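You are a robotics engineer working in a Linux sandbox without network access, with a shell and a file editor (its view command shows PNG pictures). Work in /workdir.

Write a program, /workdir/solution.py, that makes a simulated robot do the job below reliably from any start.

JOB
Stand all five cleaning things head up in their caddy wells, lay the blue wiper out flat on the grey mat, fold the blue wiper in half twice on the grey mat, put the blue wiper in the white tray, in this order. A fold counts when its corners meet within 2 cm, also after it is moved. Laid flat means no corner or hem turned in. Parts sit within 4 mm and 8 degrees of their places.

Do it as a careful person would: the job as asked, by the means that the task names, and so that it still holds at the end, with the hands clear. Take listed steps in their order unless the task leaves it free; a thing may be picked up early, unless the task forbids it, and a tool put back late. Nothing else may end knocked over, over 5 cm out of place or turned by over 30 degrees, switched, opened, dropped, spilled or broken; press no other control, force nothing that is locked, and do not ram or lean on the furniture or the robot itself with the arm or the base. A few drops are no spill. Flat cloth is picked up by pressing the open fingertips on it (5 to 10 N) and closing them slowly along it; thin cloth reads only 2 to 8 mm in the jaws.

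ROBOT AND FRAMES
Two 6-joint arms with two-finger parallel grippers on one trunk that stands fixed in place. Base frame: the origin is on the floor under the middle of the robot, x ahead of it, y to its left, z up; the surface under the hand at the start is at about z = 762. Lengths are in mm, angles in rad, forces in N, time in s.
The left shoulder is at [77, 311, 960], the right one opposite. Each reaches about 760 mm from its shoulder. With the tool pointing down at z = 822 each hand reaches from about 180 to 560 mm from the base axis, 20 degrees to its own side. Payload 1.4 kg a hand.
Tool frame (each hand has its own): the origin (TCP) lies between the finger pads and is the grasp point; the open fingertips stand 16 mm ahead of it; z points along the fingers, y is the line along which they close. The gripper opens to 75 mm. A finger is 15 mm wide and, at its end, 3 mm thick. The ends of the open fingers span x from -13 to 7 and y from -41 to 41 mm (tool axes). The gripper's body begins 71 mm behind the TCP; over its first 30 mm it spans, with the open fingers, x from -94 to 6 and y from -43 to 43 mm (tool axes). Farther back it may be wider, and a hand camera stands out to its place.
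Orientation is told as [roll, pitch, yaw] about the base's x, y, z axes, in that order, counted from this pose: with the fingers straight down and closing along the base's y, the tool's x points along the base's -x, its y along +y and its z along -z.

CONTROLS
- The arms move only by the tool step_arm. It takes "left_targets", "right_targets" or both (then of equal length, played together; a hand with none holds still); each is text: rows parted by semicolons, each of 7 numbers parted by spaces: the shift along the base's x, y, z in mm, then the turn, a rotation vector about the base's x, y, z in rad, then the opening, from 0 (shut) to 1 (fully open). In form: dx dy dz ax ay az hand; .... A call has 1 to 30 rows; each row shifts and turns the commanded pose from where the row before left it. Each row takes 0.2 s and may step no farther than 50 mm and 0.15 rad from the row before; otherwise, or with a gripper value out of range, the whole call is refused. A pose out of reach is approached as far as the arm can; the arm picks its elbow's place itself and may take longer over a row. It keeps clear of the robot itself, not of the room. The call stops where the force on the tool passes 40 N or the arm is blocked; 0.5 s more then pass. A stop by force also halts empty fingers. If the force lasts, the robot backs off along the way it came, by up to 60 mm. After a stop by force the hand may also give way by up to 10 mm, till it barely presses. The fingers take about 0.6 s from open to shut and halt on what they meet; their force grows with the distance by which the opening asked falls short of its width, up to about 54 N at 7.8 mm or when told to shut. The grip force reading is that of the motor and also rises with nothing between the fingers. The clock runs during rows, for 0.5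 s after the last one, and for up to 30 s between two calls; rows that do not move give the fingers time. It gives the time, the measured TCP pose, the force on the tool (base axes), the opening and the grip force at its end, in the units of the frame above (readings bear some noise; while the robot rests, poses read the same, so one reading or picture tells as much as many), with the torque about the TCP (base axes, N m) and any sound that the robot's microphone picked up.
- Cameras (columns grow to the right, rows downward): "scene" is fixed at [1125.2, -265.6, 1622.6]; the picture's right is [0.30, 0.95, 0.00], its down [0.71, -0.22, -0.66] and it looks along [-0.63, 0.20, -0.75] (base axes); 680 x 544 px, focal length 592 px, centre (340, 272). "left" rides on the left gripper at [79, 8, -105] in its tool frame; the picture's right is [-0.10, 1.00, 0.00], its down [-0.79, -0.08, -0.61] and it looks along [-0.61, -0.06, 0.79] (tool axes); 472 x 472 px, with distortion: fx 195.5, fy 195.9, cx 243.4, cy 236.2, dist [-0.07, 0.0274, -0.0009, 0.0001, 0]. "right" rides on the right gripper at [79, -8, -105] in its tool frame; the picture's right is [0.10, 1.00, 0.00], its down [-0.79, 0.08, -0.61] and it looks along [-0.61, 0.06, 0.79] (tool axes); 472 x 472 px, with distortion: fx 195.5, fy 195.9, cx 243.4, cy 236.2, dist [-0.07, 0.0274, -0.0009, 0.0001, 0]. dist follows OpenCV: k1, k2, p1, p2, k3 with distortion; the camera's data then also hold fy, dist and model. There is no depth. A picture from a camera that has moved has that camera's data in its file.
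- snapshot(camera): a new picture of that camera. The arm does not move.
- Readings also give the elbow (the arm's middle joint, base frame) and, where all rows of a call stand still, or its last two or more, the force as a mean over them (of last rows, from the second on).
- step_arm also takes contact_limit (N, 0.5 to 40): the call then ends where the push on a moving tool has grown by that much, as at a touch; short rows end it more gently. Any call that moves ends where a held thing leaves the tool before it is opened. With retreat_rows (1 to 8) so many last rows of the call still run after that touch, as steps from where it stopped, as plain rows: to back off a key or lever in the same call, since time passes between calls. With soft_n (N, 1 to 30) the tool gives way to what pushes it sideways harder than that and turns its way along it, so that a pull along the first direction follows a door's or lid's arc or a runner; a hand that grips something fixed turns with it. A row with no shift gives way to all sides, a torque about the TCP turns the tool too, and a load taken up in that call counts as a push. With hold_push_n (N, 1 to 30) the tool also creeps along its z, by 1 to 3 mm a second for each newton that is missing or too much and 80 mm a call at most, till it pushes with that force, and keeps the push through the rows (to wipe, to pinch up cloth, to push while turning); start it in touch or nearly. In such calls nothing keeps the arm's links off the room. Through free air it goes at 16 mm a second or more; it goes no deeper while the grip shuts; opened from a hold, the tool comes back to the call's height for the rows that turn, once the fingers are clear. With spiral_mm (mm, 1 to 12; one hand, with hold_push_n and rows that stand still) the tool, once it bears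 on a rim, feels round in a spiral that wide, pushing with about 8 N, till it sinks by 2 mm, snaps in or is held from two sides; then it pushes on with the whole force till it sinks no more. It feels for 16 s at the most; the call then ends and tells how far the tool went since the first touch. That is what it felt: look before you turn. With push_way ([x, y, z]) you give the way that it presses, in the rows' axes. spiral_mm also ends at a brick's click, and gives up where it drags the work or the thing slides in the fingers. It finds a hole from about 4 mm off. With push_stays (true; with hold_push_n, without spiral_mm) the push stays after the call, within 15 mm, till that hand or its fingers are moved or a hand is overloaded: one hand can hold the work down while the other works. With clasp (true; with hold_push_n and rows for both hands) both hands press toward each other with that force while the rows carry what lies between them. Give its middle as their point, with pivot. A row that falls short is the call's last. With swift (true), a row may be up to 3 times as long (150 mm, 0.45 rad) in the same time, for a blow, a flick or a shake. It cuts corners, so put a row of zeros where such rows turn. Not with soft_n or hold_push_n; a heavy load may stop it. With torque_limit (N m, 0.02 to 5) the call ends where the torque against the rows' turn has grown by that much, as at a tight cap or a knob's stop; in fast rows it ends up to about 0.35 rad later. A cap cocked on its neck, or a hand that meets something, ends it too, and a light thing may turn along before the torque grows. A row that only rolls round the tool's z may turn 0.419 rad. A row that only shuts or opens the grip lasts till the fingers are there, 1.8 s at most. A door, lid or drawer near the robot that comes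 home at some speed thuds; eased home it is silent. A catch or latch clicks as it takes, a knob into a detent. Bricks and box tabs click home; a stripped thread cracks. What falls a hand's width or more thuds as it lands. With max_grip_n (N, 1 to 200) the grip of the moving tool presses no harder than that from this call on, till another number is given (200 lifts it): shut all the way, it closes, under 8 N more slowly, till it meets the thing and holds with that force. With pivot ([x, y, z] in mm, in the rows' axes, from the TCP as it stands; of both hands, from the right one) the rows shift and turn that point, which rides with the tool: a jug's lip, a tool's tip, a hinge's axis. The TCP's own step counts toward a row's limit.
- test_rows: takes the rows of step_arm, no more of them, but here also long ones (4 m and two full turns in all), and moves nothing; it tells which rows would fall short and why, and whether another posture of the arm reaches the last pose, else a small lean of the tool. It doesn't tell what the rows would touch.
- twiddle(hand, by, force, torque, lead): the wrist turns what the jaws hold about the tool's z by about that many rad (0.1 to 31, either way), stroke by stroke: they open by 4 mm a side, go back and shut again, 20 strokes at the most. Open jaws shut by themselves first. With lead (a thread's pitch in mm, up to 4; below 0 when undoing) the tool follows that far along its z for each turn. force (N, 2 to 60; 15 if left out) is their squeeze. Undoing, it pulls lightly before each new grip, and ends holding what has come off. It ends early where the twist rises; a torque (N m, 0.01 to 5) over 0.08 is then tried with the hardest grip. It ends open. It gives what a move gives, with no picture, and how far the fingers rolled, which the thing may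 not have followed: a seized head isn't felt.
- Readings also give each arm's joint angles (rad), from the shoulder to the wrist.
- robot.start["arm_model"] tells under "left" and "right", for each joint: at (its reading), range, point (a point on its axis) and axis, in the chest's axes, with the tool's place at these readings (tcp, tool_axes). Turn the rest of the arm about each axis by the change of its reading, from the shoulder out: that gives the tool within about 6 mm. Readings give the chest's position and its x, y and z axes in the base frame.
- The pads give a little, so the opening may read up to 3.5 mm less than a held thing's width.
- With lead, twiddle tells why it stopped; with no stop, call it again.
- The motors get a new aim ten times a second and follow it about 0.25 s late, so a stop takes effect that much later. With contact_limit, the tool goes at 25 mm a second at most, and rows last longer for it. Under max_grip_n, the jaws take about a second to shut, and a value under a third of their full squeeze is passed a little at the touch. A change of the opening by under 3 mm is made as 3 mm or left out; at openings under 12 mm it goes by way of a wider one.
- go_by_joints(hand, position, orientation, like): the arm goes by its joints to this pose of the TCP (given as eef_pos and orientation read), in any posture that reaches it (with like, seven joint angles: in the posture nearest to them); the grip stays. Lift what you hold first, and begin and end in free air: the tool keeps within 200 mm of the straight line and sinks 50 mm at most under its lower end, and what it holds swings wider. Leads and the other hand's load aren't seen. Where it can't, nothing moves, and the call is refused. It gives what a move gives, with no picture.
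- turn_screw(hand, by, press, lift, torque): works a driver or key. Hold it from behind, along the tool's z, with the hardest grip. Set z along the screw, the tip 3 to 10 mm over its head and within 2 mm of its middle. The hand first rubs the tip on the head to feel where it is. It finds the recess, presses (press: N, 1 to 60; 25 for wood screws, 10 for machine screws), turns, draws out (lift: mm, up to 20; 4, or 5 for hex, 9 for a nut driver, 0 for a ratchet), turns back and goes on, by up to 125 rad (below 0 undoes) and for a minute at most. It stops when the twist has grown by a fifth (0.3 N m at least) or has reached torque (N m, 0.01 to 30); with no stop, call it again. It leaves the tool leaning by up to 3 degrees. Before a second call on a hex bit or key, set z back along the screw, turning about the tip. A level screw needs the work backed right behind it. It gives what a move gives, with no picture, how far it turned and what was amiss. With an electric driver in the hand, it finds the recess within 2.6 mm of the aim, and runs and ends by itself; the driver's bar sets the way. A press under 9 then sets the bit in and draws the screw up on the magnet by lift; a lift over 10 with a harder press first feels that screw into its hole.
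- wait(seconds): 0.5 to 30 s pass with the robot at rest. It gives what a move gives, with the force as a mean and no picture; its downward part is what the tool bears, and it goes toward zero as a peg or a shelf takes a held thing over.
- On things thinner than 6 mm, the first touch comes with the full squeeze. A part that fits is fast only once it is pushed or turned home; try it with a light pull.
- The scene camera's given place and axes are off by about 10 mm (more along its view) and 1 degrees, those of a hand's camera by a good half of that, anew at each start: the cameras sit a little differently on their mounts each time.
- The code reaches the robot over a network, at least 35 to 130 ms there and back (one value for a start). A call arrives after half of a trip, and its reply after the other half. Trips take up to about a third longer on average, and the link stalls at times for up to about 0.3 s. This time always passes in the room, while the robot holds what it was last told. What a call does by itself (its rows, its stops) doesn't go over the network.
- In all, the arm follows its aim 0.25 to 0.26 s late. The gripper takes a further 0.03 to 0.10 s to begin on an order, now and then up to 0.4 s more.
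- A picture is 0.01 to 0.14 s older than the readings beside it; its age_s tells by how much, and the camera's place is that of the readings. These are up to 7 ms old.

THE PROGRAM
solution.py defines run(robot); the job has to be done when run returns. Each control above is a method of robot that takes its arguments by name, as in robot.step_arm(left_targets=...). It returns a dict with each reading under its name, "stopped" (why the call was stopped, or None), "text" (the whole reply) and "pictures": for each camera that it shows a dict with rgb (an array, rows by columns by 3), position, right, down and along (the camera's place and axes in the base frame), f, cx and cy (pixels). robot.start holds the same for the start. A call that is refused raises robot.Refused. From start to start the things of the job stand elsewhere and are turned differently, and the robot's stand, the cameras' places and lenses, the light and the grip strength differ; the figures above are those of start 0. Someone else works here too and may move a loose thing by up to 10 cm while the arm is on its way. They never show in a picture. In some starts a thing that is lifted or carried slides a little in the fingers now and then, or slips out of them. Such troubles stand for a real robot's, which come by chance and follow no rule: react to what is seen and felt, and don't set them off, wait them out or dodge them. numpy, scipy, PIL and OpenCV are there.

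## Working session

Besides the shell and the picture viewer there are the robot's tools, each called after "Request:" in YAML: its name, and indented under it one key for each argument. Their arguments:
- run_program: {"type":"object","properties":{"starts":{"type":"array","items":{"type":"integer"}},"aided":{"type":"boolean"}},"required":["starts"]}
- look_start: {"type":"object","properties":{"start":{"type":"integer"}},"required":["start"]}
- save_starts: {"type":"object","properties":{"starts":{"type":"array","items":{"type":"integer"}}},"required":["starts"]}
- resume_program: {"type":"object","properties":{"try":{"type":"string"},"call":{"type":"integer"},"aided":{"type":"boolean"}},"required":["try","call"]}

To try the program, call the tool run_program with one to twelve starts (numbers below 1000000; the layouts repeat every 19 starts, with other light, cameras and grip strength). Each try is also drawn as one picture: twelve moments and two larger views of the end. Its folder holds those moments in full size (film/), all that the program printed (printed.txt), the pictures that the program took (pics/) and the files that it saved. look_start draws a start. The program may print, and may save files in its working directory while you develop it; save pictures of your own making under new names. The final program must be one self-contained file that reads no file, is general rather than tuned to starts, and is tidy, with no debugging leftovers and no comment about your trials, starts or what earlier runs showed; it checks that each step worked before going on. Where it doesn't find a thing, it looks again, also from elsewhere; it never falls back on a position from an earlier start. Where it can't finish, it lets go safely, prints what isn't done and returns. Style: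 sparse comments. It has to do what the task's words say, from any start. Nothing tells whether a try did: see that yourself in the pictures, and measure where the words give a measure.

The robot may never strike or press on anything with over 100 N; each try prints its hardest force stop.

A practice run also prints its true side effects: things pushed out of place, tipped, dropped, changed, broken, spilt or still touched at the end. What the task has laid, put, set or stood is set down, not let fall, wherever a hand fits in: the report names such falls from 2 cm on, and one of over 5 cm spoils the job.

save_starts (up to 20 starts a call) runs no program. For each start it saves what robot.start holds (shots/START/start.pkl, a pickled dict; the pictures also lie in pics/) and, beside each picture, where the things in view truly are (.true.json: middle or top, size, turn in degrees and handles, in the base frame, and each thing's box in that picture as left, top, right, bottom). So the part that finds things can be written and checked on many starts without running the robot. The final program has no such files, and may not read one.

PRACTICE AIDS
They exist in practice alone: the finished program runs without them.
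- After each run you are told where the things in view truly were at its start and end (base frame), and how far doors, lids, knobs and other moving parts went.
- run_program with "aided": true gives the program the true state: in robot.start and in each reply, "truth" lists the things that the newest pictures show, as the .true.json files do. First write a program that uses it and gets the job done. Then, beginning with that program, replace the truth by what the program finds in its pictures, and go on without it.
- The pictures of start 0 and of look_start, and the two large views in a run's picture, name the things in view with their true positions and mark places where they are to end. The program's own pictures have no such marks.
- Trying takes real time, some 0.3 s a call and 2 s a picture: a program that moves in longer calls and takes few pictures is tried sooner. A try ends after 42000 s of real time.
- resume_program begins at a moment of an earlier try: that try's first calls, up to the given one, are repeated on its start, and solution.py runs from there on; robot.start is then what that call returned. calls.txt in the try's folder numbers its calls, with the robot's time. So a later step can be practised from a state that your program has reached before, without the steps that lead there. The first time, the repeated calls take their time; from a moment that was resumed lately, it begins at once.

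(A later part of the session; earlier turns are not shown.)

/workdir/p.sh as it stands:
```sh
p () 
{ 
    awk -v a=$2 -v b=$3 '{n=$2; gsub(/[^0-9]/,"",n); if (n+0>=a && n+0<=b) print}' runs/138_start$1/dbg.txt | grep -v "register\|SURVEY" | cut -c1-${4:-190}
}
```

```bash
cd /workdir && source p.sh; grep -v '^$' runs/138_start168/dbg.txt | head -c 100 >/dev/null; p 168 85 330 170 | grep -v ' locate ' | head -120; cat tv.py; cat src/shape.py
```

```text
[146 #87] MOVE board brush True cost 3.2 lean 1.3 h86 up 1
[155 #89] confirm bru s0.64 f56 u0.78 [-0.7 -0.9  0.2] tilt 90/90 0.78 56/87
[156 #91] confirm bru s0.63 f135 u0.81 [-0.7 -0.9 -0.3] tilt 89/90 0.78 76/129
[161 #95] at [-1.1  0.9 -1. ] [ 0.6 -0.1 -0.1]
[163 #96] gap -0.5
[170 #99] sight0 bru s0.61 f63 u0.00 [-1.1  3.2  2.3] tilt 1/1 [ 0.8 -1.3 -0.3] due 103
[170 #99] caddy cad s0.31 f29 u1.00 [111.8 411.7  -0.5] tilt 0/0 [110.6 411.2   1.1]
[170 #99] TROUBLE the caddy isn't where it was seen l reach 0.22 1/26 j3 beam 203 room 21 gel bottle apart 433
[180 #104] sight0 bru s0.95 f102 u0.00 [-4.2 -1.6 -0.6] tilt 91/91 [ 0.8  0.  -0.5] due 108
[181 #106] sight0 bru s0.92 f100 u0.00 [-2.7  0.9 -0.8] tilt 90/90 [ 0.   0.  -0.1] due 108
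[188 #112] stood [ 0.1  0.2 -0.4]
[188 #112] home [0.7 0.2 0.7] [-3.1  2.9  3.5]
[203 #124] caddy cad s0.97 f383 u1.00 [0.8 0.9 0.1] tilt 0/0 [-0.3  0.5  1.8]
[203 #124] MOVE flux pen True cost 1.0 lean 1.1 h42 up 1
[211 #126] confirm pen s0.95 f68 u0.90 [-0.8 -0.7  1.6] tilt 90/90 0.90 68/71
[212 #128] confirm pen s0.96 f174 u0.95 [-0.8 -1.   1.2] tilt 90/90 0.90 107/110
[217 #132] at [-0.5 -0.1  0.8] [ 1.  -0.7 -0.4]
[218 #133] gap -0.9000000000000004
[226 #136] sight0 pen s0.89 f42 u0.00 [-0.6  0.2 -0. ] tilt 0/0 [ 1.  -0.1  0.6] due 47
[226 #136] caddy cad s0.99 f131 u1.00 [ 0.1 -0.8 -0.4] tilt 0/0 [-0.8 -1.8 -0.6]
[226 #138] sight0 pen s0.91 f43 u0.00 [-1.4 -1.1 -1.6] tilt 0/1 [ 0.  -0.1  0.3] due 47
[226 #138] caddy cad s0.98 f157 u1.00 [-0.7 -1.7 -0.9] tilt 0/0 [-0.7 -0.9 -0.5]
[234 #142] rim [ 0.6  0.4 -0.3] way [-0.8  0.7  0. ] 0.0 ease 8.0 angle 0.29
[239 #143] in [ -3.5   1.2 -14.6] [-0.2 -0.2 -1. ]
[242 #144] home [-2.8  1.4 -0.6] [-5.2  0.6  4.9]
[246 #147] MOVE swab tube True cost 0.5 lean 0.8 h44 up 1
[249 #149] confirm tub s0.87 f129 u0.90 [1.9 0.7 1.3] tilt 0/0 0.90 129/149
[250 #151] confirm tub s0.89 f263 u0.95 [1.7 0.6 1.6] tilt 0/0 0.90 133/148
[255 #155] at [ 0.5 -0.4 -0. ] [ 0.5  0.4 -0.9]
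[258 #156] gap -0.8000000000000007
[263 #159] sight0 tub s0.82 f72 u0.00 [ 1.9 -4.5 -0.1] tilt 0/0 [-0.9  0.  -1.2] due 88
[263 #159] caddy cad s0.97 f150 u1.00 [-0.1 -3.7 -0.8] tilt 0/0 [-0.5 -0.9  0.1]
[264 #161] sight0 tub s0.76 f66 u0.00 [ 0.8 -4.3 -0.2] tilt 0/0 [-0.   0.  -0.1] due 86
[264 #161] caddy cad s0.94 f153 u1.00 [-0.6 -3.4 -1.2] tilt 0/0 [-0.5  0.3 -0.4]
[271 #165] rim [0.8 1.3 2.1] way [-0.8  0.7  0. ] 0.0 ease 8.0 angle 0.21
[275 #166] in [ -1.3  -0.2 -12.4] [ 3.9 -0.6  0.1]
[278 #167] home [-1.1  0.1  0.5] [-3.4  0.   1.7]
[282 #170] MOVE alcohol dispenser True cost 0.3 lean 0.5 h37 up 1
[284 #172] confirm dis s0.69 f89 u0.63 [-0.1 -1.6  1.4] tilt 0/0 0.63 89/130
[285 #174] confirm dis s0.67 f175 u0.67 [ 0.1 -2.2 -0.2] tilt 0/0 0.67 86/135
[292 #178] at [-0.5  0.5 -0. ] [-0.6  1.1  1.4]
[293 #179] gap -1.3999999999999986
[297 #182] sight0 dis s0.89 f74 u0.00 [ 2.8 -3.9 -0.6] tilt 2/1 [ 0.2 -0.3 -1. ] due 83
[297 #182] caddy cad s0.89 f100 u1.00 [ 0.1 -2.8 -1.2] tilt 0/0 [0.7 0.6 0. ]
[298 #184] sight0 dis s0.90 f70 u0.00 [ 2.1 -0.7  0.1] tilt 1/1 [ 0.1  0.  -0.3] due 78
[298 #184] caddy cad s0.84 f88 u1.00 [ 0.3  0.  -0.8] tilt 0/0 [0.2 2.8 0.4]
[304 #188] rim [-1.  -0.3 -1.2] way [-0.9  0.4  0. ] -0.0 ease 8.0 angle 0.17
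[308 #189] in [ -0.6  -2.3 -12.7] [-4.5 -0.8 -1.6]
[310 #190] home [-0.8 -1.9 -0.7] [-2.6  0.   4.4]
[314 #193] MOVE board brush True cost 2.6 lean 1.3 h76 up 1
[318 #195] confirm bru s0.65 f54 u0.90 [-4.7 -2.2 -1.3] tilt 90/90 0.90 54/82
[320 #197] confirm bru s0.65 f137 u0.95 [-4.9 -1.9 -0.9] tilt 90/90 0.90 80/128
[324 #201] at [ 0.7 -0.   1.5] [ 0.2 -0.1  3.8]
[326 #202] gap -0.5
[334 #205] sight0 bru s0.53 f48 u0.00 [0.  0.6 1. ] tilt 1/1 [1.4 0.2 0.2] due 91
[334 #205] caddy cad s0.92 f18 u1.00 [ 0.6  0.5 -0.7] tilt 0/0 [0.4 0.4 0.1]
[334 #205] TROUBLE the caddy isn't where it was seen l reach 0.31 28/29 j4 beam 170 room 12 flux pen apart 313
[341 #210] sight0 bru s0.79 f75 u0.00 [-1.   1.1 -1.8] tilt 90/90 [ 1.2 -0.   0.2] due 94
[342 #212] sight0 bru s0.71 f67 u0.00 [-1.7 -0.3 -2.9] tilt 90/90 [ 0.  -0.1  0.6] due 94
[349 #218] stood [-0.2 -0.4 -0. ]
[349 #218] home [-0.5 -0.8 -0.3] [-2.1  2.3  2. ]
[364 #230] caddy cad s0.90 f233 u1.00 [ 1.1  0.7 -0.3] tilt 0/0 [0.9 0.7 0.5]
[364 #230] MOVE board brush True cost 2.8 lean 1.3 h66 up 1
[368 #232] TROUBLE the board brush isn't where it was seen l reach 0.15 9/10 j3 beam 244 room 129 board brush apart 376
[379 #243] caddy cad s0.90 f240 u1.00 [0.7 0.2 0.1] tilt 0/0 [-0.5 -0.5  0.4]
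[379 #243] MOVE board brush True cost 3.3 lean 1.4 h86 up 1
[383 #245] TROUBLE the board brush isn't where it was seen l reach 0.13 8/9 j3 beam 245 room 129 board brush apart 382
[394 #256] caddy cad s0.91 f212 u1.00 [0.9 0.2 0. ] tilt 0/0 [ 0.2 -0.  -0.1]
[394 #256] MOVE board brush True cost 3.7 lean 1.2 h56 up 1
[398 #258] TROUBLE the board brush isn't where it was seen l reach 0.15 9/10 j3 beam 244 room 130 board brush apart 382
[410 #269] caddy cad s0.92 f229 u1.00 [0.6 0.5 0.2] tilt 0/0 [-0.4  0.3  0.2]
[410 #269] MOVE board brush False cost 4.0 lean 1.3 h48 up 0
[417 #271] confirm bru s0.38 f27 u0.79 [-7.9  5.2  4.9] tilt 90/90 0.79 27/70
[419 #273] TROUBLE the board brush isn't where it was seen l reach 0.17 9/10 j3 beam 244 room 122 board brush apart 359
[430 #284] caddy cad s0.89 f222 u1.00 [ 0.6 -0.7  0.4] tilt 0/0 [ 0.  -1.2  0.2]
[430 #284] MOVE board brush True cost 4.0 lean 1.4 h86 up 1
[434 #286] confirm bru s0.37 f32 u0.80 [-6.6  7.9  1.7] tilt 91/90 0.80 34/88
[436 #288] TROUBLE the board brush isn't where it was seen l reach 0.10 8/9 j3 beam 246 room 126 board brush apart 384
[447 #299] caddy cad s0.89 f210 u1.00 [ 1.   0.1 -0.1] tilt 0/0 [ 0.5  0.8 -0.6]
[447 #299] MOVE board brush True cost 4.4 lean 1.3 h76 up 1
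[454 #301] confirm bru s0.33 f27 u0.79 [-4.   3.2  1.4] tilt 92/90 0.79 27/81
[456 #303] TROUBLE the board brush isn't where it was seen l reach 0.11 9/10 j3 beam 244 room 128 board brush apart 391
[467 #314] caddy cad s0.90 f228 u1.00 [0.8 0.3 0. ] tilt 0/0 [-0.2  0.2  0.2]
[467 #314] MOVE board brush True cost 4.7 lean 1.3 h66 up 1
[475 #316] TROUBLE the board brush isn't where it was seen l reach 0.12 9/10 j3 beam 244 room 129 board brush apart 382
[486 #327] caddy cad s0.90 f228 u1.00 [ 0.7  0.4 -0.1] tilt 0/0 [-0.2  0.1 -0.2]
[486 #327] MOVE board brush True cost 5.2 lean 1.3 h86 up 1
[494 #329] confirm bru s0.33 f26 u0.61 [-10.8   4.5   8.9] tilt 91/90 0.61 25/79
exec(open('dev.py').read())
# tv.py run tags ncols [first last] : hand pictures with fitted outlines
ims=[]; lo,hi=(map(int,sys.argv[4:6]) if len(sys.argv)>5 else (0,9999)); S=float(os.environ.get('S',1.5))
for r in sys.argv[1].split(','):
  if ':' in r: r,a=r.split(':'); lo,hi=map(int,a.split('-'))
  D=load_run('runs/'+r)
  for e in D['log']:
    if (sys.argv[2]=='all' or e['tag'] in sys.argv[2].split(',')) and lo<=e['n']<=hi:
        v=covered_view(D,e); im=up(np.clip(255*(v.image/255)**.75,0,255).astype(np.uint8),S)
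        for n,T in e.get('bodies',{}).items():
            b=Body({**SHAPES,'caddy':CADDY,'tray':TRAY}[n],T); w=apply(T,b.shape.outline(apply(inv(T),v.eye))[0]); px=v.project(w[~hidden(w,v.eye,[b])])
            for p in (px[v.shows(px)]+.5)*S: im[int(p[1]),int(p[0])]=(255,0,0) if n!='caddy' else (255,255,0)
        if e['cam']!='scene': im=im[:int(330*S),int(70*S):int(400*S)][::-1,::-1] if not os.environ.get('FULL') else im[::-1,::-1]
        else: im=cv2.resize(im,None,fx=330/680,fy=330/680,interpolation=cv2.INTER_AREA)
        im=np.ascontiguousarray(im); text(im,f"{r[4:]} #{e['n']} {e['tag']}"); ims.append(im)
save('a',grid(ims,int(sys.argv[3])))
class Shape:
    """A stack of round or oblong sections along z: (foot, top, half size at foot, at top, colour)."""

    def __init__(self, sections, step=3.0, beside=None, hollow=None):
        self.sections, self.step, self.beside, self.hollow = sections, step, beside, hollow
        self.round = np.isscalar(sections[0][2])
        self.length = max(section[1] for section in sections)
        self.radius = max(norm(np.atleast_1d(half)) for section in sections for half in section[2:4])
        self.edges = []
        for foot, top, low, high, colour in sections:
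            if colour:
                self.add_solid(self.ring(low, foot), self.ring(high, top), colour)

    def ring(self, half, z):
        if self.round:
            angles = np.arange(40) * np.pi / 20
            return np.c_[half * np.cos(angles), half * np.sin(angles), np.full(40, z)]
        return np.c_[np.array([[1, -1], [1, 1], [-1, 1], [-1, -1]]) * half, np.full(4, z)]

    def add_edge(self, a, b, faces, colour):
        count = max(1, round(norm(b - a) / self.step))
        for f in (np.arange(count) + 0.5) / count:
            self.edges.append((a + f * (b - a), unit(b - a), *faces, min(1.0, norm(b - a) / self.step), colour))
        self.table = None

    def add_solid(self, low, high, colour):
        sides = unit(np.cross(np.roll(low, -1, 0) - low, high - low))
        for k, side in enumerate(sides):
            after = (k + 1) % len(low)
            self.add_edge(low[k], low[after], (side, -Z, side - Z), colour)
            self.add_edge(high[k], high[after], (side, Z, side + Z), colour)
            self.add_edge(low[k], high[k], (side, sides[k - 1], side + sides[k - 1]), colour)

    def add_rim(self, ring, colour, hole=False):
        """The border of a level face: an edge from whichever side above it is seen."""
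        for a, b in zip(ring, np.roll(ring, -1, 0)):
            self.add_edge(a, b, (Z, -Z, np.cross(b - a, -Z if hole else Z)), colour)

    def gap(self, local):
        """Distance of points from the surface, below zero inside."""
        gaps = []
        for foot, top, low, high, _ in self.sections:
            f = np.clip((local[..., 2] - foot) / (top - foot), 0, 1)
            if self.round:
                across = [np.hypot(local[..., 0], local[..., 1]) - (low + f * (high - low))]
            else:
                across = [np.abs(local[..., k]) - (low[k] + f * (high[k] - low[k])) for k in (0, 1)]
            parts = np.array(across + [np.maximum(foot - local[..., 2], local[..., 2] - top)])
            gaps.append(np.sqrt((np.maximum(parts, 0) ** 2).sum(0)) + np.minimum(parts.max(0), 0))
        return np.maximum(np.min(gaps, 0), -self.hollow.gap(local) if self.hollow else -np.inf)

    def outline(self, eye):
        """Points of the outline seen from eye, with tangent, outward direction, weight and colour."""
        if self.table is None:
            self.table = [np.array(column) for column in zip(*self.edges)]
        point, tangent, first, second, out, weight, colour = self.table
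        toward = unit(eye - point)
        keep = ((first * toward).sum(1) > 0) != ((second * toward).sum(1) > 0)
        return point[keep], tangent[keep], unit(out[keep]), weight[keep], colour[keep]


class Body:
    """A shape at a pose, with the covariance of that pose (None where it is taken as known)."""

    def __init__(self, shape, T=None, spread=None):
        self.shape, self.pose, self.spread = shape, T, spread
        self.found = self.share = self.support = 0.0

    def gap(self, points):
        return self.shape.gap(apply(inv(self.pose), points))


def spread_of(shift, turn):
    return np.diag(np.r_[np.broadcast_to(shift, 3), np.radians(np.broadcast_to(turn, 3))] ** 2)


def hidden(points, eye, solids):
    out = np.zeros(len(points), bool)
    if len(points) and solids:
        runs = np.r_[np.arange(2, 30, 3.0), np.arange(30, 220, 6.0)]
        along = points[:, None] + unit(eye - points)[:, None] * runs[:, None]
        for solid in solids:
            out |= solid.gap(along).min(1) < -0.3
    return out


def find_edges(view, pixels, normals, colours, reach, beside):
    """Searches along each normal for the place where its colour ends."""
    offsets = np.arange(-reach - 3, reach + 3.01, 0.5)
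    profile = view.sample(pixels[:, None] + normals[:, None] * offsets[:, None])
    width = len(offsets) - 12
    part = lambda shift: profile[:, 6 + shift:6 + shift + width]
    inner, outer = (part(-3) + part(-4)) / 2, (part(3) + part(4)) / 2
    slope = np.linalg.norm(part(1) - part(-1), axis=2)
    score = np.zeros(slope.shape)
    for colour in set(colours):
        rows = colours == colour
        other = likeness(outer[rows], beside) if beside else 1 - likeness(outer[rows], colour)
        if colour == "slate":
            other = np.maximum(other, np.clip((inner[rows].sum(2) / (outer[rows].sum(2) + 1) - 1.1) * 4, 0, 1))
        score[rows] = likeness(inner[rows], colour) * other
    score *= slope / (slope + 0.06 * inner.max(2) + 3) * np.exp(-0.4 * (offsets[6:-6] / reach) ** 2)
    score[:, 1:-1] *= (slope[:, 1:-1] >= slope[:, :-2]) & (slope[:, 1:-1] >= slope[:, 2:])
    best = score[:, 1:-1].argmax(1) + 1
    rows = np.arange(len(pixels))
    before, peak, after = (slope[rows, best + k] for k in (-1, 0, 1))
    found = offsets[6:-6][best] + 0.25 * (before - after) / np.minimum(before - 2 * peak + after, -1e-3)
    found = pixels + normals * found[:, None]
    return found, (score[rows, best] > 0.15) & view.shows(found)


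def match_outline(view, body, reach, solids):
    point, tangent, out, weight, colour = body.shape.outline(apply(inv(body.pose), view.eye))
    world = apply(body.pose, point)
    pixels = view.project(world)
    keep = view.shows(pixels)
    keep[keep] = ~hidden(world[keep], view.eye, solids)
    if not keep.any():
        return None
    point, world, pixels, weight = point[keep], world[keep], pixels[keep], weight[keep]
    tangent = view.project(world + 0.1 * tangent[keep] @ body.pose[:3, :3].T) - pixels
    normal = unit(np.c_[tangent[:, 1], -tangent[:, 0]])
    outward = view.project(world + 0.1 * out[keep] @ body.pose[:3, :3].T) - pixels
    normal *= np.where((outward * normal).sum(1) < 0, -1, 1)[:, None]
    weight = weight * np.minimum(np.linalg.norm(tangent, axis=1) * 10 * body.shape.step / 3, 1.5)
    found, good = find_edges(view, pixels, normal, colour[keep], reach, body.shape.beside)
    # A pale thing's edge need not show against the mat.
    unseen = np.isin(colour[keep], ("white", "frosted")) & ~good
    weight *= 1 - 0.8 * unseen * likeness(view.sample(pixels + 4 * normal), "white")
    return point[good], found[good], normal[good], weight[good], weight.sum()


def align(views, bodies, reaches=(8, 4, 2, 2), others=()):
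    """Moves the uncertain cameras and bodies until the outlines lie on the pictures' edges."""
    free = [item for item in (*views, *bodies) if item.spread is not None]
    slot = {id(item): slice(6 * k, 6 * k + 6) for k, item in enumerate(free)}
    start = [item.pose for item in free]
    # The last unknown is how many pixels outside the true outline the edges show.
    prior = np.eye(6 * len(free) + 1) * (4 if all(view.spread is None for view in views) else 1e6)
    for item in free:
        prior[slot[id(item)], slot[id(item)]] = np.linalg.inv(item.spread)
    x = np.zeros(len(prior))
    solids = [body for body in (*bodies, *others) if body.shape.length > 3]
    for reach in reaches:
        matches = [(view, body, match_outline(view, body, reach, solids)) for view in views for body in bodies]
        matches = [match for match in matches if match[2] is not None]
        for scale in (reach / 2, reach / 4, reach / 5):
            info, pull = np.zeros_like(prior), np.zeros_like(x)
            tally = {id(body): [0.0, 1e-6] for body in bodies}
            for view, body, (point, found, normal, weight, total) in matches:
                world = apply(body.pose, point)
                pixels = view.project(world)
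                miss = ((pixels - found) * normal).sum(1) + x[-1]
                slope = np.stack([((view.project(world + 0.1 * a) - pixels) * normal).sum(1) * 10 for a in (X, Y, Z)], 1)
                J = np.zeros((len(point), len(x)))
                J[:, -1] = 1
                for item, sign in ((view, -1), (body, 1)):
                    if id(item) in slot:
                        J[:, slot[id(item)]] = sign * np.c_[slope, np.cross(world - item.pose[:3, 3], slope)]
                w = weight / (1 + (miss / max(scale, 0.5)) ** 2) ** 2 / (0.7 + 0.3 * reach) ** 2 * 2
                info += J.T @ (J * w[:, None])
                pull += J.T @ (w * miss)
                tally[id(body)][0] += weight[np.abs(miss) < 1.2].sum()
                tally[id(body)][1] += total
            x -= np.linalg.solve(info + prior, pull + prior @ x)
            x[-1] = np.clip(x[-1], -1, 1)
            for item, first in zip(free, start):
                item.pose = nudged(first, x[slot[id(item)]])
    for body in bodies:
        body.found, body.due = tally[id(body)]
        body.share = body.found / body.due
    for item in free:
        item.info = info[slot[id(item)], slot[id(item)]]
```

```bash
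cd /workdir && cat src/plan.py; cat src/find.py
```

```text
GRIP_HEIGHTS = {"alcohol dispenser": (37, 44, 52), "swab tube": (44, 58), "flux pen": (42, 49, 56, 66, 76),
                "board brush": (48, 56, 66, 76, 86), "gel bottle": (37, 46)}
SQUEEZE = {"alcohol dispenser": 30, "swab tube": 20, "flux pen": 35, "board brush": 40, "gel bottle": 20}
DEPTH, WIDER = 30.0, 13.0
ANY_SPIN, FLIPS = np.arange(24) * np.pi / 12, np.array([0, np.pi])
# The place is given in the caddy's frame; a move that doesn't go home ends on the mat.
Move = namedtuple("Move", "cost name grasp spin home place")


def spun(T, spins):
    return T @ np.array([pose(R=R) for R in turns(Z, np.atleast_1d(spins))]).reshape(np.shape(spins) + (4, 4))


def seat(caddy, well):
    return caddy.pose @ pose((WELLS[well][0], 0, CADDY_TOP - DEPTH))


def width_in(shape, grasp):
    half = shape.sections[0][2]
    return 2 * (half if shape.round else np.abs(grasp[:2, 1]) @ half)


def filling(shape):
    """Balls that fill a thing, in its own frame."""
    heights = np.linspace(shape.radius * 0.7, shape.length - shape.radius * 0.7, 7)
    return np.c_[np.outer(heights, Z), np.full(7, shape.radius)]


def homes(rig, name):
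    return spun(seat(rig.solids["caddy"], name), ANY_SPIN if SHAPES[name].round else FLIPS)


def free_places(rig, name, standing):
    """Poses for a thing on a free part of the mat, each with its half turn next."""
    shape = SHAPES[name]
    spots = [rig.mat.pose[:3, 3] + (x, y, 0) for x in (-60, 0, 70) for y in (60, 130)]
    poses = [pose(spot, rot(yaw / 2 * Z)) if standing else
             pose(spot + np.min(shape.sections[0][2]) * Z, lying(yaw)) @ pose(-shape.length / 2 * Z)
             for spot in spots for yaw in ANY_SPIN[::2]]
    gaps = [min(body.gap(apply(T, filling(shape)[:, :3])).min() for other, body in rig.solids.items() if other != name) for T in poses]
    return np.concatenate([spun(T, FLIPS) for T, gap in zip(poses, gaps) if gap >= min(60, max(gaps) - 20)])


def grasps(name, standing):
    """Tool poses in a thing's frame, each with a cost. With a lean above zero the camera sees the thing's foot."""
    shape, found = SHAPES[name], []
    if standing:
        ways = [(lean, 7 * np.sin(lean) - 3 * np.cos(lean), 0.8 * abs(lean - 0.15) + 2 * max(-lean, 0)) for lean in np.arange(-0.75, 1.21, 0.15)]
    else:
        ways = [(sign * lean, sign * (under - corner * np.cos(lean) - np.sin(lean)), abs(lean - 1.1) + cost + 0.04 * (10 - under) ** 2)
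                for sign, corner, cost in ((1, 8, 0), (-1, 5, 3.5)) for lean in np.arange(0.7, 1.51, 0.1) for under in (3.5, 6.5, 10)]
    for side, height, (lean, deeper, cost) in itertools.product((np.pi / 2, 0)[:1 + (standing and not shape.round)], GRIP_HEIGHTS[name], ways):
        grasp = at_tip(height * Z + deeper * heading(side), tool_pose((0, 0, 0), side, lean, side))
        hand = hand_balls(width_in(shape, grasp) + WIDER)
        if (shape.gap(apply(grasp, hand[:, :3])) - hand[:, 3]).min() > 4:
            found.append((grasp, cost + 0.005 * abs(height - 0.45 * shape.length)))
    return (np.array(column) for column in zip(*found))


def crowding(gap, least=2.0, ample=14.0):
    return np.where(gap < least, np.inf, (1.5 * np.maximum(ample - gap, 0) / (ample - least)) ** 2)


class Ways:
    """The costs of moving a thing: by grasp, by the pose in which it is taken and by the pose in which it is set down."""

    def __init__(self, rig, name, sources, targets=None, failed=(), grasp=None):
        self.rig, self.name, self.sources, self.home = rig, name, sources, targets is None
        self.targets = homes(rig, name) if self.home else targets
        self.grasps, self.cost = grasps(name, sources[0, 2, 2] > 0.7) if grasp is None else (grasp[None], np.zeros(1))
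        for move in failed:
            self.cost += (move.name == name) * 2 * (np.linalg.norm(self.grasps - move.grasp, axis=(1, 2)) < 5)
        self.ends = [self.rate(sources, WIDER) if grasp is None else (np.zeros((1, 1)), {}), self.rate(self.targets, 8)]

    def rate(self, poses, wider):
        """What each grasp at each pose costs by itself, and what each other thing adds when loose and when stowed."""
        count = 1200 // len(poses)
        owns, extras = zip(*(self.rate_some(self.grasps[k:k + count], poses, wider) for k in range(0, len(self.grasps), count)))
        return np.concatenate(owns), {name: np.concatenate([extra[name] for extra in extras], 1) for name in extras[0]}

    def rate_some(self, grasps, poses, wider):
        arm, solids, shape = self.rig.left, self.rig.solids, SHAPES[self.name]
        tools = poses @ grasps[:, None]
        joints = np.array([arm.joints_for(pose(rise * Z) @ tools) for rise in (0, 60)])
        own = crowding(arm.chain.margin(joints).min(0), 0.06, 0.25) / 2 + 6 * np.abs(tools[..., 2, 1])
        own += crowding(joints[..., 2].min(0), 0.4, 1.0)
        able = np.isfinite(own)
        extras = {name: np.zeros((2,) + own.shape) for name in SHAPES if name in solids and name != self.name}
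        if not able.any():
            return own, extras
        widths = np.array([round(width_in(shape, grasp)) for grasp in grasps])[able.nonzero()[0]]
        centres, radii = arm.balls(tools[able], 62)
        from_trunk = lambda: np.min([room((centres + rise * Z, radii), []) for rise in (0, 35, 70)], 0)
        # The robot keeps its hand off the trunk as if the fingers were open.
        own[able] += 0.7 * np.maximum(-from_trunk(), 0)
        for width in set(widths):
            centres[widths == width] = arm.balls(tools[able][widths == width], width + wider)[0]
        centres, radii = centres[:, len(arm.load):], radii[len(arm.load):]
        heights = centres[..., 2] - radii - TABLE
        own[able] += crowding(heights[:, radii < 15].min(1), -2.5, 0) + crowding(heights[:, radii > 15].min(1), 8, 60) / 2
        own[able] += crowding(from_trunk(), 2, 24)
        gap = lambda body: nearness((centres, radii), body)
        own[able] += sum(crowding(gap(solids[name]), 0.5, 5) / 2 for name in ("caddy", "rest") if name in solids)
        sight = np.linspace(poses[able.nonzero()[1], :3, 3], centres[:, -13], 12, axis=1) + 35 * Z, np.full(12, 5.0)
        for name in extras:
            for extra, body in zip(extras[name], (solids[name], Body(SHAPES[name], seat(solids["caddy"], name)))):
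                extra[able] = crowding(gap(body)) + (nearness(sight, body) < 0)
                extra[:, body.gap(poses[:, :3, 3] + 12 * poses[:, :3, 2]) < np.min(shape.sections[0][2]) - 4] = np.inf
        return own, extras

    def costs(self, done):
        taking, setting = (own + sum(extra[int(name in done)] for name, extra in extras.items()) for own, extras in self.ends)
        return self.cost[:, None], taking, setting

    def onward(self, done):
        """The least cost from each source pose or its half turn."""
        grasping, taking, setting = self.costs(done)
        return (grasping + taking + setting.min(1, keepdims=True)).min(0).reshape(-1, 2).min(1).repeat(2)

    def best(self, done=(), more=0):
        grasping, taking, setting = self.costs(done)
        costs = grasping + taking.min(1, keepdims=True) + setting + more
        grasp, target = np.unravel_index(costs.argmin(), costs.shape)
        spin = inv(self.sources[0]) @ self.sources[taking[grasp].argmin()]
        return Move(costs.min(), self.name, self.grasps[grasp], spin, self.home, inv(self.rig.solids["caddy"].pose) @ self.targets[target])


def plan_moves(rig, names, failed=()):
    """The moves that stow these things, in the order that leaves the hand the most room."""
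    rolls = np.add.outer(FLIPS, (0, -0.13, 0.13, -0.26, 0.26, -0.39, 0.39)).ravel()
    direct, detours = {}, {name: [] for name in names}
    for name in names:
        body = rig.solids[name]
        lies = body.pose[2, 2] < 0.7
        sources = spun(body.pose, FLIPS if not body.shape.round else rolls if lies else ANY_SPIN)
        direct[name] = Ways(rig, name, sources, failed=failed)
        if max(direct[name].best(done).cost for done in ((), names)) > 4:
            # On the mat the hand can take a thing anew from a better side.
            for standing in (True, False)[:1 + lies]:
                stops = free_places(rig, name, standing)
                detours[name].append((Ways(rig, name, sources, stops, failed), Ways(rig, name, stops), 3 if standing else 1))

    @functools.cache
    def best(name, done):
        moves = [there.best(done, onward.onward(done) + more) for there, onward, more in detours[name]]
        return min([direct[name].best(done), *moves], key=lambda move: move.cost)

    def total(moves):
        return sum(min(move.cost, 100 - k) - k * sum(other.name == move.name for other in failed) for k, move in enumerate(moves))

    return min(([best(name, frozenset(order[:k])) for k, name in enumerate(order)] for order in itertools.permutations(names)), key=total)
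MARKS = {"alcohol dispenser": 1, "swab tube": 1, "flux pen": 0, "board brush": 2, "gel bottle": 0}
CELL = 5.0
FIELD = np.stack(np.meshgrid(np.arange(150, 860, CELL), np.arange(-720, 760, CELL), [0], indexing="ij"), -1)[:, :, 0]


def agreed(views, points, colour):
    """The share of the views that show this colour at each point."""
    found, shown = np.sum([view.evidence(points, colour) for view in views], 0)
    return np.float32(found / (shown + 0.3))


def section_support(views, section, feet, axes, others=()):
    """How well a section's colour shows on the near side of a thing, and not beside it."""
    foot, top, half, _, colour = section
    middles = feet[..., None, :] + axes[..., None, :] * np.linspace(foot, top, 3 + int(top - foot) // 20)[1:-1, None]
    total, weights = 0, 0.3
    for view in views:
        across = np.cross(axes[..., None, :], unit(view.eye - middles))
        found, shown = view.evidence(middles + np.min(half) * np.cross(unit(across), axes[..., None, :]), colour)
        shown = shown & ~hidden(middles, view.eye, others) if others else shown
        beside = sum(view.evidence(middles + way * (np.max(half) + 10) * unit(across), colour)[0] for way in (-1, 1))
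        sharpness = np.minimum(2 * view.focal[0] / np.linalg.norm(view.eye - middles, axis=-1), 1)
        weight = shown * sharpness ** 2 * np.clip(np.linalg.norm(across, axis=-1) * 2 - 0.4, 0, 1)
        total += (weight * found * (1 - beside * (0.25 if colour in ("white", "frosted", "black") else 0.5))).mean(-1)
        weights += weight.mean(-1)
    return (total + 0.15 * bool(others)) / weights


def support(views, shape, poses, others=()):
    shares = [section_support(views, section, poses[..., :3, 3], poses[..., :3, 2], others) for section in shape.sections if section[4]]
    return np.exp(np.log(np.add(shares, 0.02)).mean(0))


def lying(yaw):
    return rot(yaw * Z) @ rot(np.pi / 2 * X)


def likely_poses(views, name):
    """Poses, standing or lying, at which the pictures show a cleaning thing's colours; the best first."""
    shape, poses = SHAPES[name], []
    mark, thickness = shape.sections[MARKS[name]], np.min(shape.sections[0][2])
    height = (mark[0] + mark[1]) / 2
    best = lambda score, count: FIELD.reshape(-1, 3)[np.argsort(-score.ravel())[:count]]
    poses += [pose(foot + TABLE * Z) for foot in best(section_support(views, mark, FIELD + TABLE * Z, Z), 150)]
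    for z in (TABLE + thickness, TABLE + RAIL + thickness):
        found = agreed(views, FIELD + z * Z, mark[4])
        found = cv2.blur(found, (3, 3)) - cv2.blur(found, (13, 13))
        spots = np.concatenate([best(found, 100), best(found * (found == ndimage.maximum_filter(found, 5)), 40)]) + z * Z
        poses += [pose(spot - height * R[:, 2], R) for R in map(lying, np.arange(48) * np.pi / 24) for spot in spots]
    poses = np.array(poses)
    return distinct(poses, support(views, shape, poses), shape.length * Z)


def distinct(poses, scores, end, count=5):
    kept = []
    while len(kept) < count and scores.max() > 0.1:
        kept.append(poses[scores.argmax()])
        moved = poses - kept[-1]
        scores = np.where(np.linalg.norm(moved[:, :3, 3], axis=1) + np.linalg.norm(moved[:, :3] @ np.r_[end, 1], axis=1) < 30 * len(kept), 0, scores)
    return kept


def likely_boxes(views, colour, half, z, yaws, free=True):
    """Poses of level rectangles of this colour that stand out from what is round them."""
    own, bare = (agreed(views, FIELD + z * Z, name) * free for name in (colour, "table"))
    ticks = np.arange(-40, 41) * CELL
    offsets = np.stack(np.meshgrid(ticks, ticks, [0], indexing="ij"), -1)[:, :, 0]
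    poses, scores = [], []
    for yaw in yaws:
        out = (np.abs(offsets @ rot(yaw * Z))[..., :2] - half).max(-1)
        inner, ring = (np.float32(mask / mask.sum()) for mask in (out < 0, (out > 0) & (out < 25)))
        score = cv2.filter2D(own, -1, inner - ring) - cv2.filter2D(bare, -1, inner)
        poses.append(pose(FIELD.reshape(-1, 3)[score.argmax()] + TABLE * Z, rot(yaw * Z)))
        scores.append(score.max())
    return distinct(np.array(poses), np.array(scores), half[0] * X, 3)


def fitted(views, shape, poses, others=(), reaches=(7, 4, 2, 2)):
    """The body whose outline fits the pictures best, starting from each of these poses."""
    bodies = []
    for T in poses:
        tilt = 0.7 if T[2, 2] > 0.99 else 8 if T[2, 2] > 0.1 else 1.5
        bodies.append(Body(shape, T, spread_of(vec(1, 1, 0.3 if tilt < 1 else 0.5) * reaches[0], (tilt, tilt, 5))))
        align(views, bodies[-1:], reaches, others)
        bodies[-1].spread = None
        bodies[-1].support = float(support(views, shape, bodies[-1].pose, others)) if shape in SHAPES.values() else 1.0
    return max(bodies, key=merit, default=None)


def merit(body):
    return body.share * body.support * body.found ** 0.5


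def refitted(views, old, others, enough):
    """A body fitted near its old pose or, where too little of its outline is found there, farther off."""
    near = fitted(views, old.shape, [old.pose], others)
    if near.share > enough:
        return near
    far = fitted(views, old.shape, [old.pose], others, (20, 14, 9, 6, 4, 2, 2))
    return far if merit(far) > 1.3 * merit(near) else near


def locate_tray(rig):
    arm, views, beside = rig.right, [], rig.mat.gap(FIELD + MAT_TOP * Z) > 5
    for place in (None, tool_pose((480, -330, 970), 0, 0.4, 0), tool_pose((480, -150, 970), -0.8, 0.4, -0.8)):
        if place is not None:
            rig.travel(arm, leaned(arm, place)[0])
        views.append(rig.look("scene" if place is None else arm.side))
        tray = fitted(views, TRAY, likely_boxes(views, "tray", (110, 110), TABLE + 12, np.arange(18) * np.pi / 36, beside))
        compare(rig, "tray", "wiper tray", tray) if 0 else log("tray", tray and "%.2f" % tray.share, tray and truth(rig, "wiper tray") and level(tray.pose[:3, 3] - fixed(rig, truth(rig, "wiper tray")["top"])))  #DBG
        if tray and tray.share > 0.45:
            rig.solids["tray"] = tray
            return tray.pose
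    raise Trouble("the white tray isn't in sight")
```

```bash
cd /workdir && S=2 python3 tv.py 138_start168:231-232,138_start168:271-273,138_start168:99-99 all 2 && source p.sh; p 168 219 232 170 | grep bru; p 168 330 470 150 | grep -v ' locate \| caddy cad'
```

```text
[364 #230] locate bru s0.91 f162 u0.95 [ 1.4  1.9 -0.7] tilt 90/90 
[364 #230] MOVE board brush True cost 2.8 lean 1.3 h66 up 1
[368 #232] TROUBLE the board brush isn't where it was seen l reach 0.15 9/10 j3 beam 244 room 129 board brush apart 376
[496 #331] TROUBLE the board brush isn't where it was seen l reach 0.20 9/10 j3 beam 244 room 116 board brush apart 400
[507 #342] MOVE board brush False cost 5.5 lean 1.0 h86 up -0
[515 #344] confirm bru s0.34 f19 u0.82 [-1.   1.2  1.6] tilt 91/90 0.82 19/57
[517 #346] confirm bru s0.31 f56 u0.84 [-1.4  0.8  2.8] tilt 92/90 0.76 38/121
[521 #350] at [-1.5  0.8 -0.5] [-4.  -0.5  0.4]
[523 #351] gap -0.5
[534 #355] sight0 bru s0.81 f82 u0.00 [-2.8  0.5  3.8] tilt 89/88 [-0.3 -0.9  1.8] due 102
[535 #357] sight0 bru s0.84 f87 u0.00 [-3.   0.4  3. ] tilt 89/89 [-0.8 -0.2  1.3] due 104
[542 #363] stood [-0.2  1.2 -0.1]
[542 #363] home [ 0.8 -0.4  6.1] [-2.8  0.7  4.8]
[557 #375] MOVE board brush False cost 5.0 lean 1.0 h86 up -0
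[567 #377] confirm bru s0.69 f52 u0.90 [-3.6 -1.1 -0.4] tilt 90/90 0.90 52/75
[568 #379] confirm bru s0.69 f134 u0.95 [-3.8 -0.7  0.1] tilt 89/90 0.90 81/120
[573 #383] at [-0.6 -0.2  0.8] [-0.9  1.   2.3]
[575 #384] gap -0.5
[577 #387] sight0 bru s0.96 f99 u0.00 [-3.1 -0.3 -0.5] tilt 90/91 [ 1.6 -0.8  0.6] due 104
[584 #393] stood [-0.7  0.7 -0.2]
[584 #393] home [1.2 0.  3.5] [-3.1  2.8  3.5]
[600 #405] MOVE board brush False cost 4.7 lean 1.0 h86 up -0
[610 #407] confirm bru s0.69 f51 u0.90 [-3.   0.7 -0.3] tilt 90/90 0.90 51/74
[612 #409] confirm bru s0.68 f130 u0.95 [-3.8  0.4 -0.9] tilt 90/90 0.90 82/117
[617 #413] at [-0.3  0.4  2.5] [-1.  -0.8  2.3]
[618 #414] gap -0.5
[621 #417] sight0 bru s0.96 f99 u0.00 [-4.5 -0.7 -0.4] tilt 90/90 [0.6 0.6 0.4] due 104
[628 #423] stood [ 0.1  0.2 -0. ]
[628 #423] home [0.1 0.3 1.1] [-1.8  1.7  3.9]
[642 #435] MOVE board brush False cost 4.9 lean 1.0 h86 up -0
[654 #437] confirm bru s0.67 f50 u0.90 [-4.  -1.6 -1.2] tilt 90/90 0.90 50/74
[656 #439] confirm bru s0.66 f131 u0.94 [-4.8 -1.   0.7] tilt 89/90 0.90 82/122
[660 #443] at [ 0.7 -0.2  0.7] [ 0.6 -1.3  0.2]
[662 #444] gap -0.5
[663 #445] stopped stopped in row 6 (left hand): the held thing left the tool; the commanded pose is now the measured one []
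[664 #446] TROUBLE the board brush has slipped out of the fingers l reach 0.41 0/1 j5 beam 126 room 126 alcohol dispenser apart 248
[679 #460] MOVE board brush True cost 5.8 lean 1.2 h56 up 1
[690 #462] confirm bru s0.69 f52 u0.90 [-3.3 -0.3 -0.6] tilt 90/90 0.90 52/75
[692 #464] confirm bru s0.62 f120 u0.95 [-4.4 -0.7 -0.9] tilt 90/90 0.90 72/119
[697 #468] at [-1.   0.4  1.9] [-2.1  1.5  2.7]
[698 #469] gap -0.8999999999999986
```

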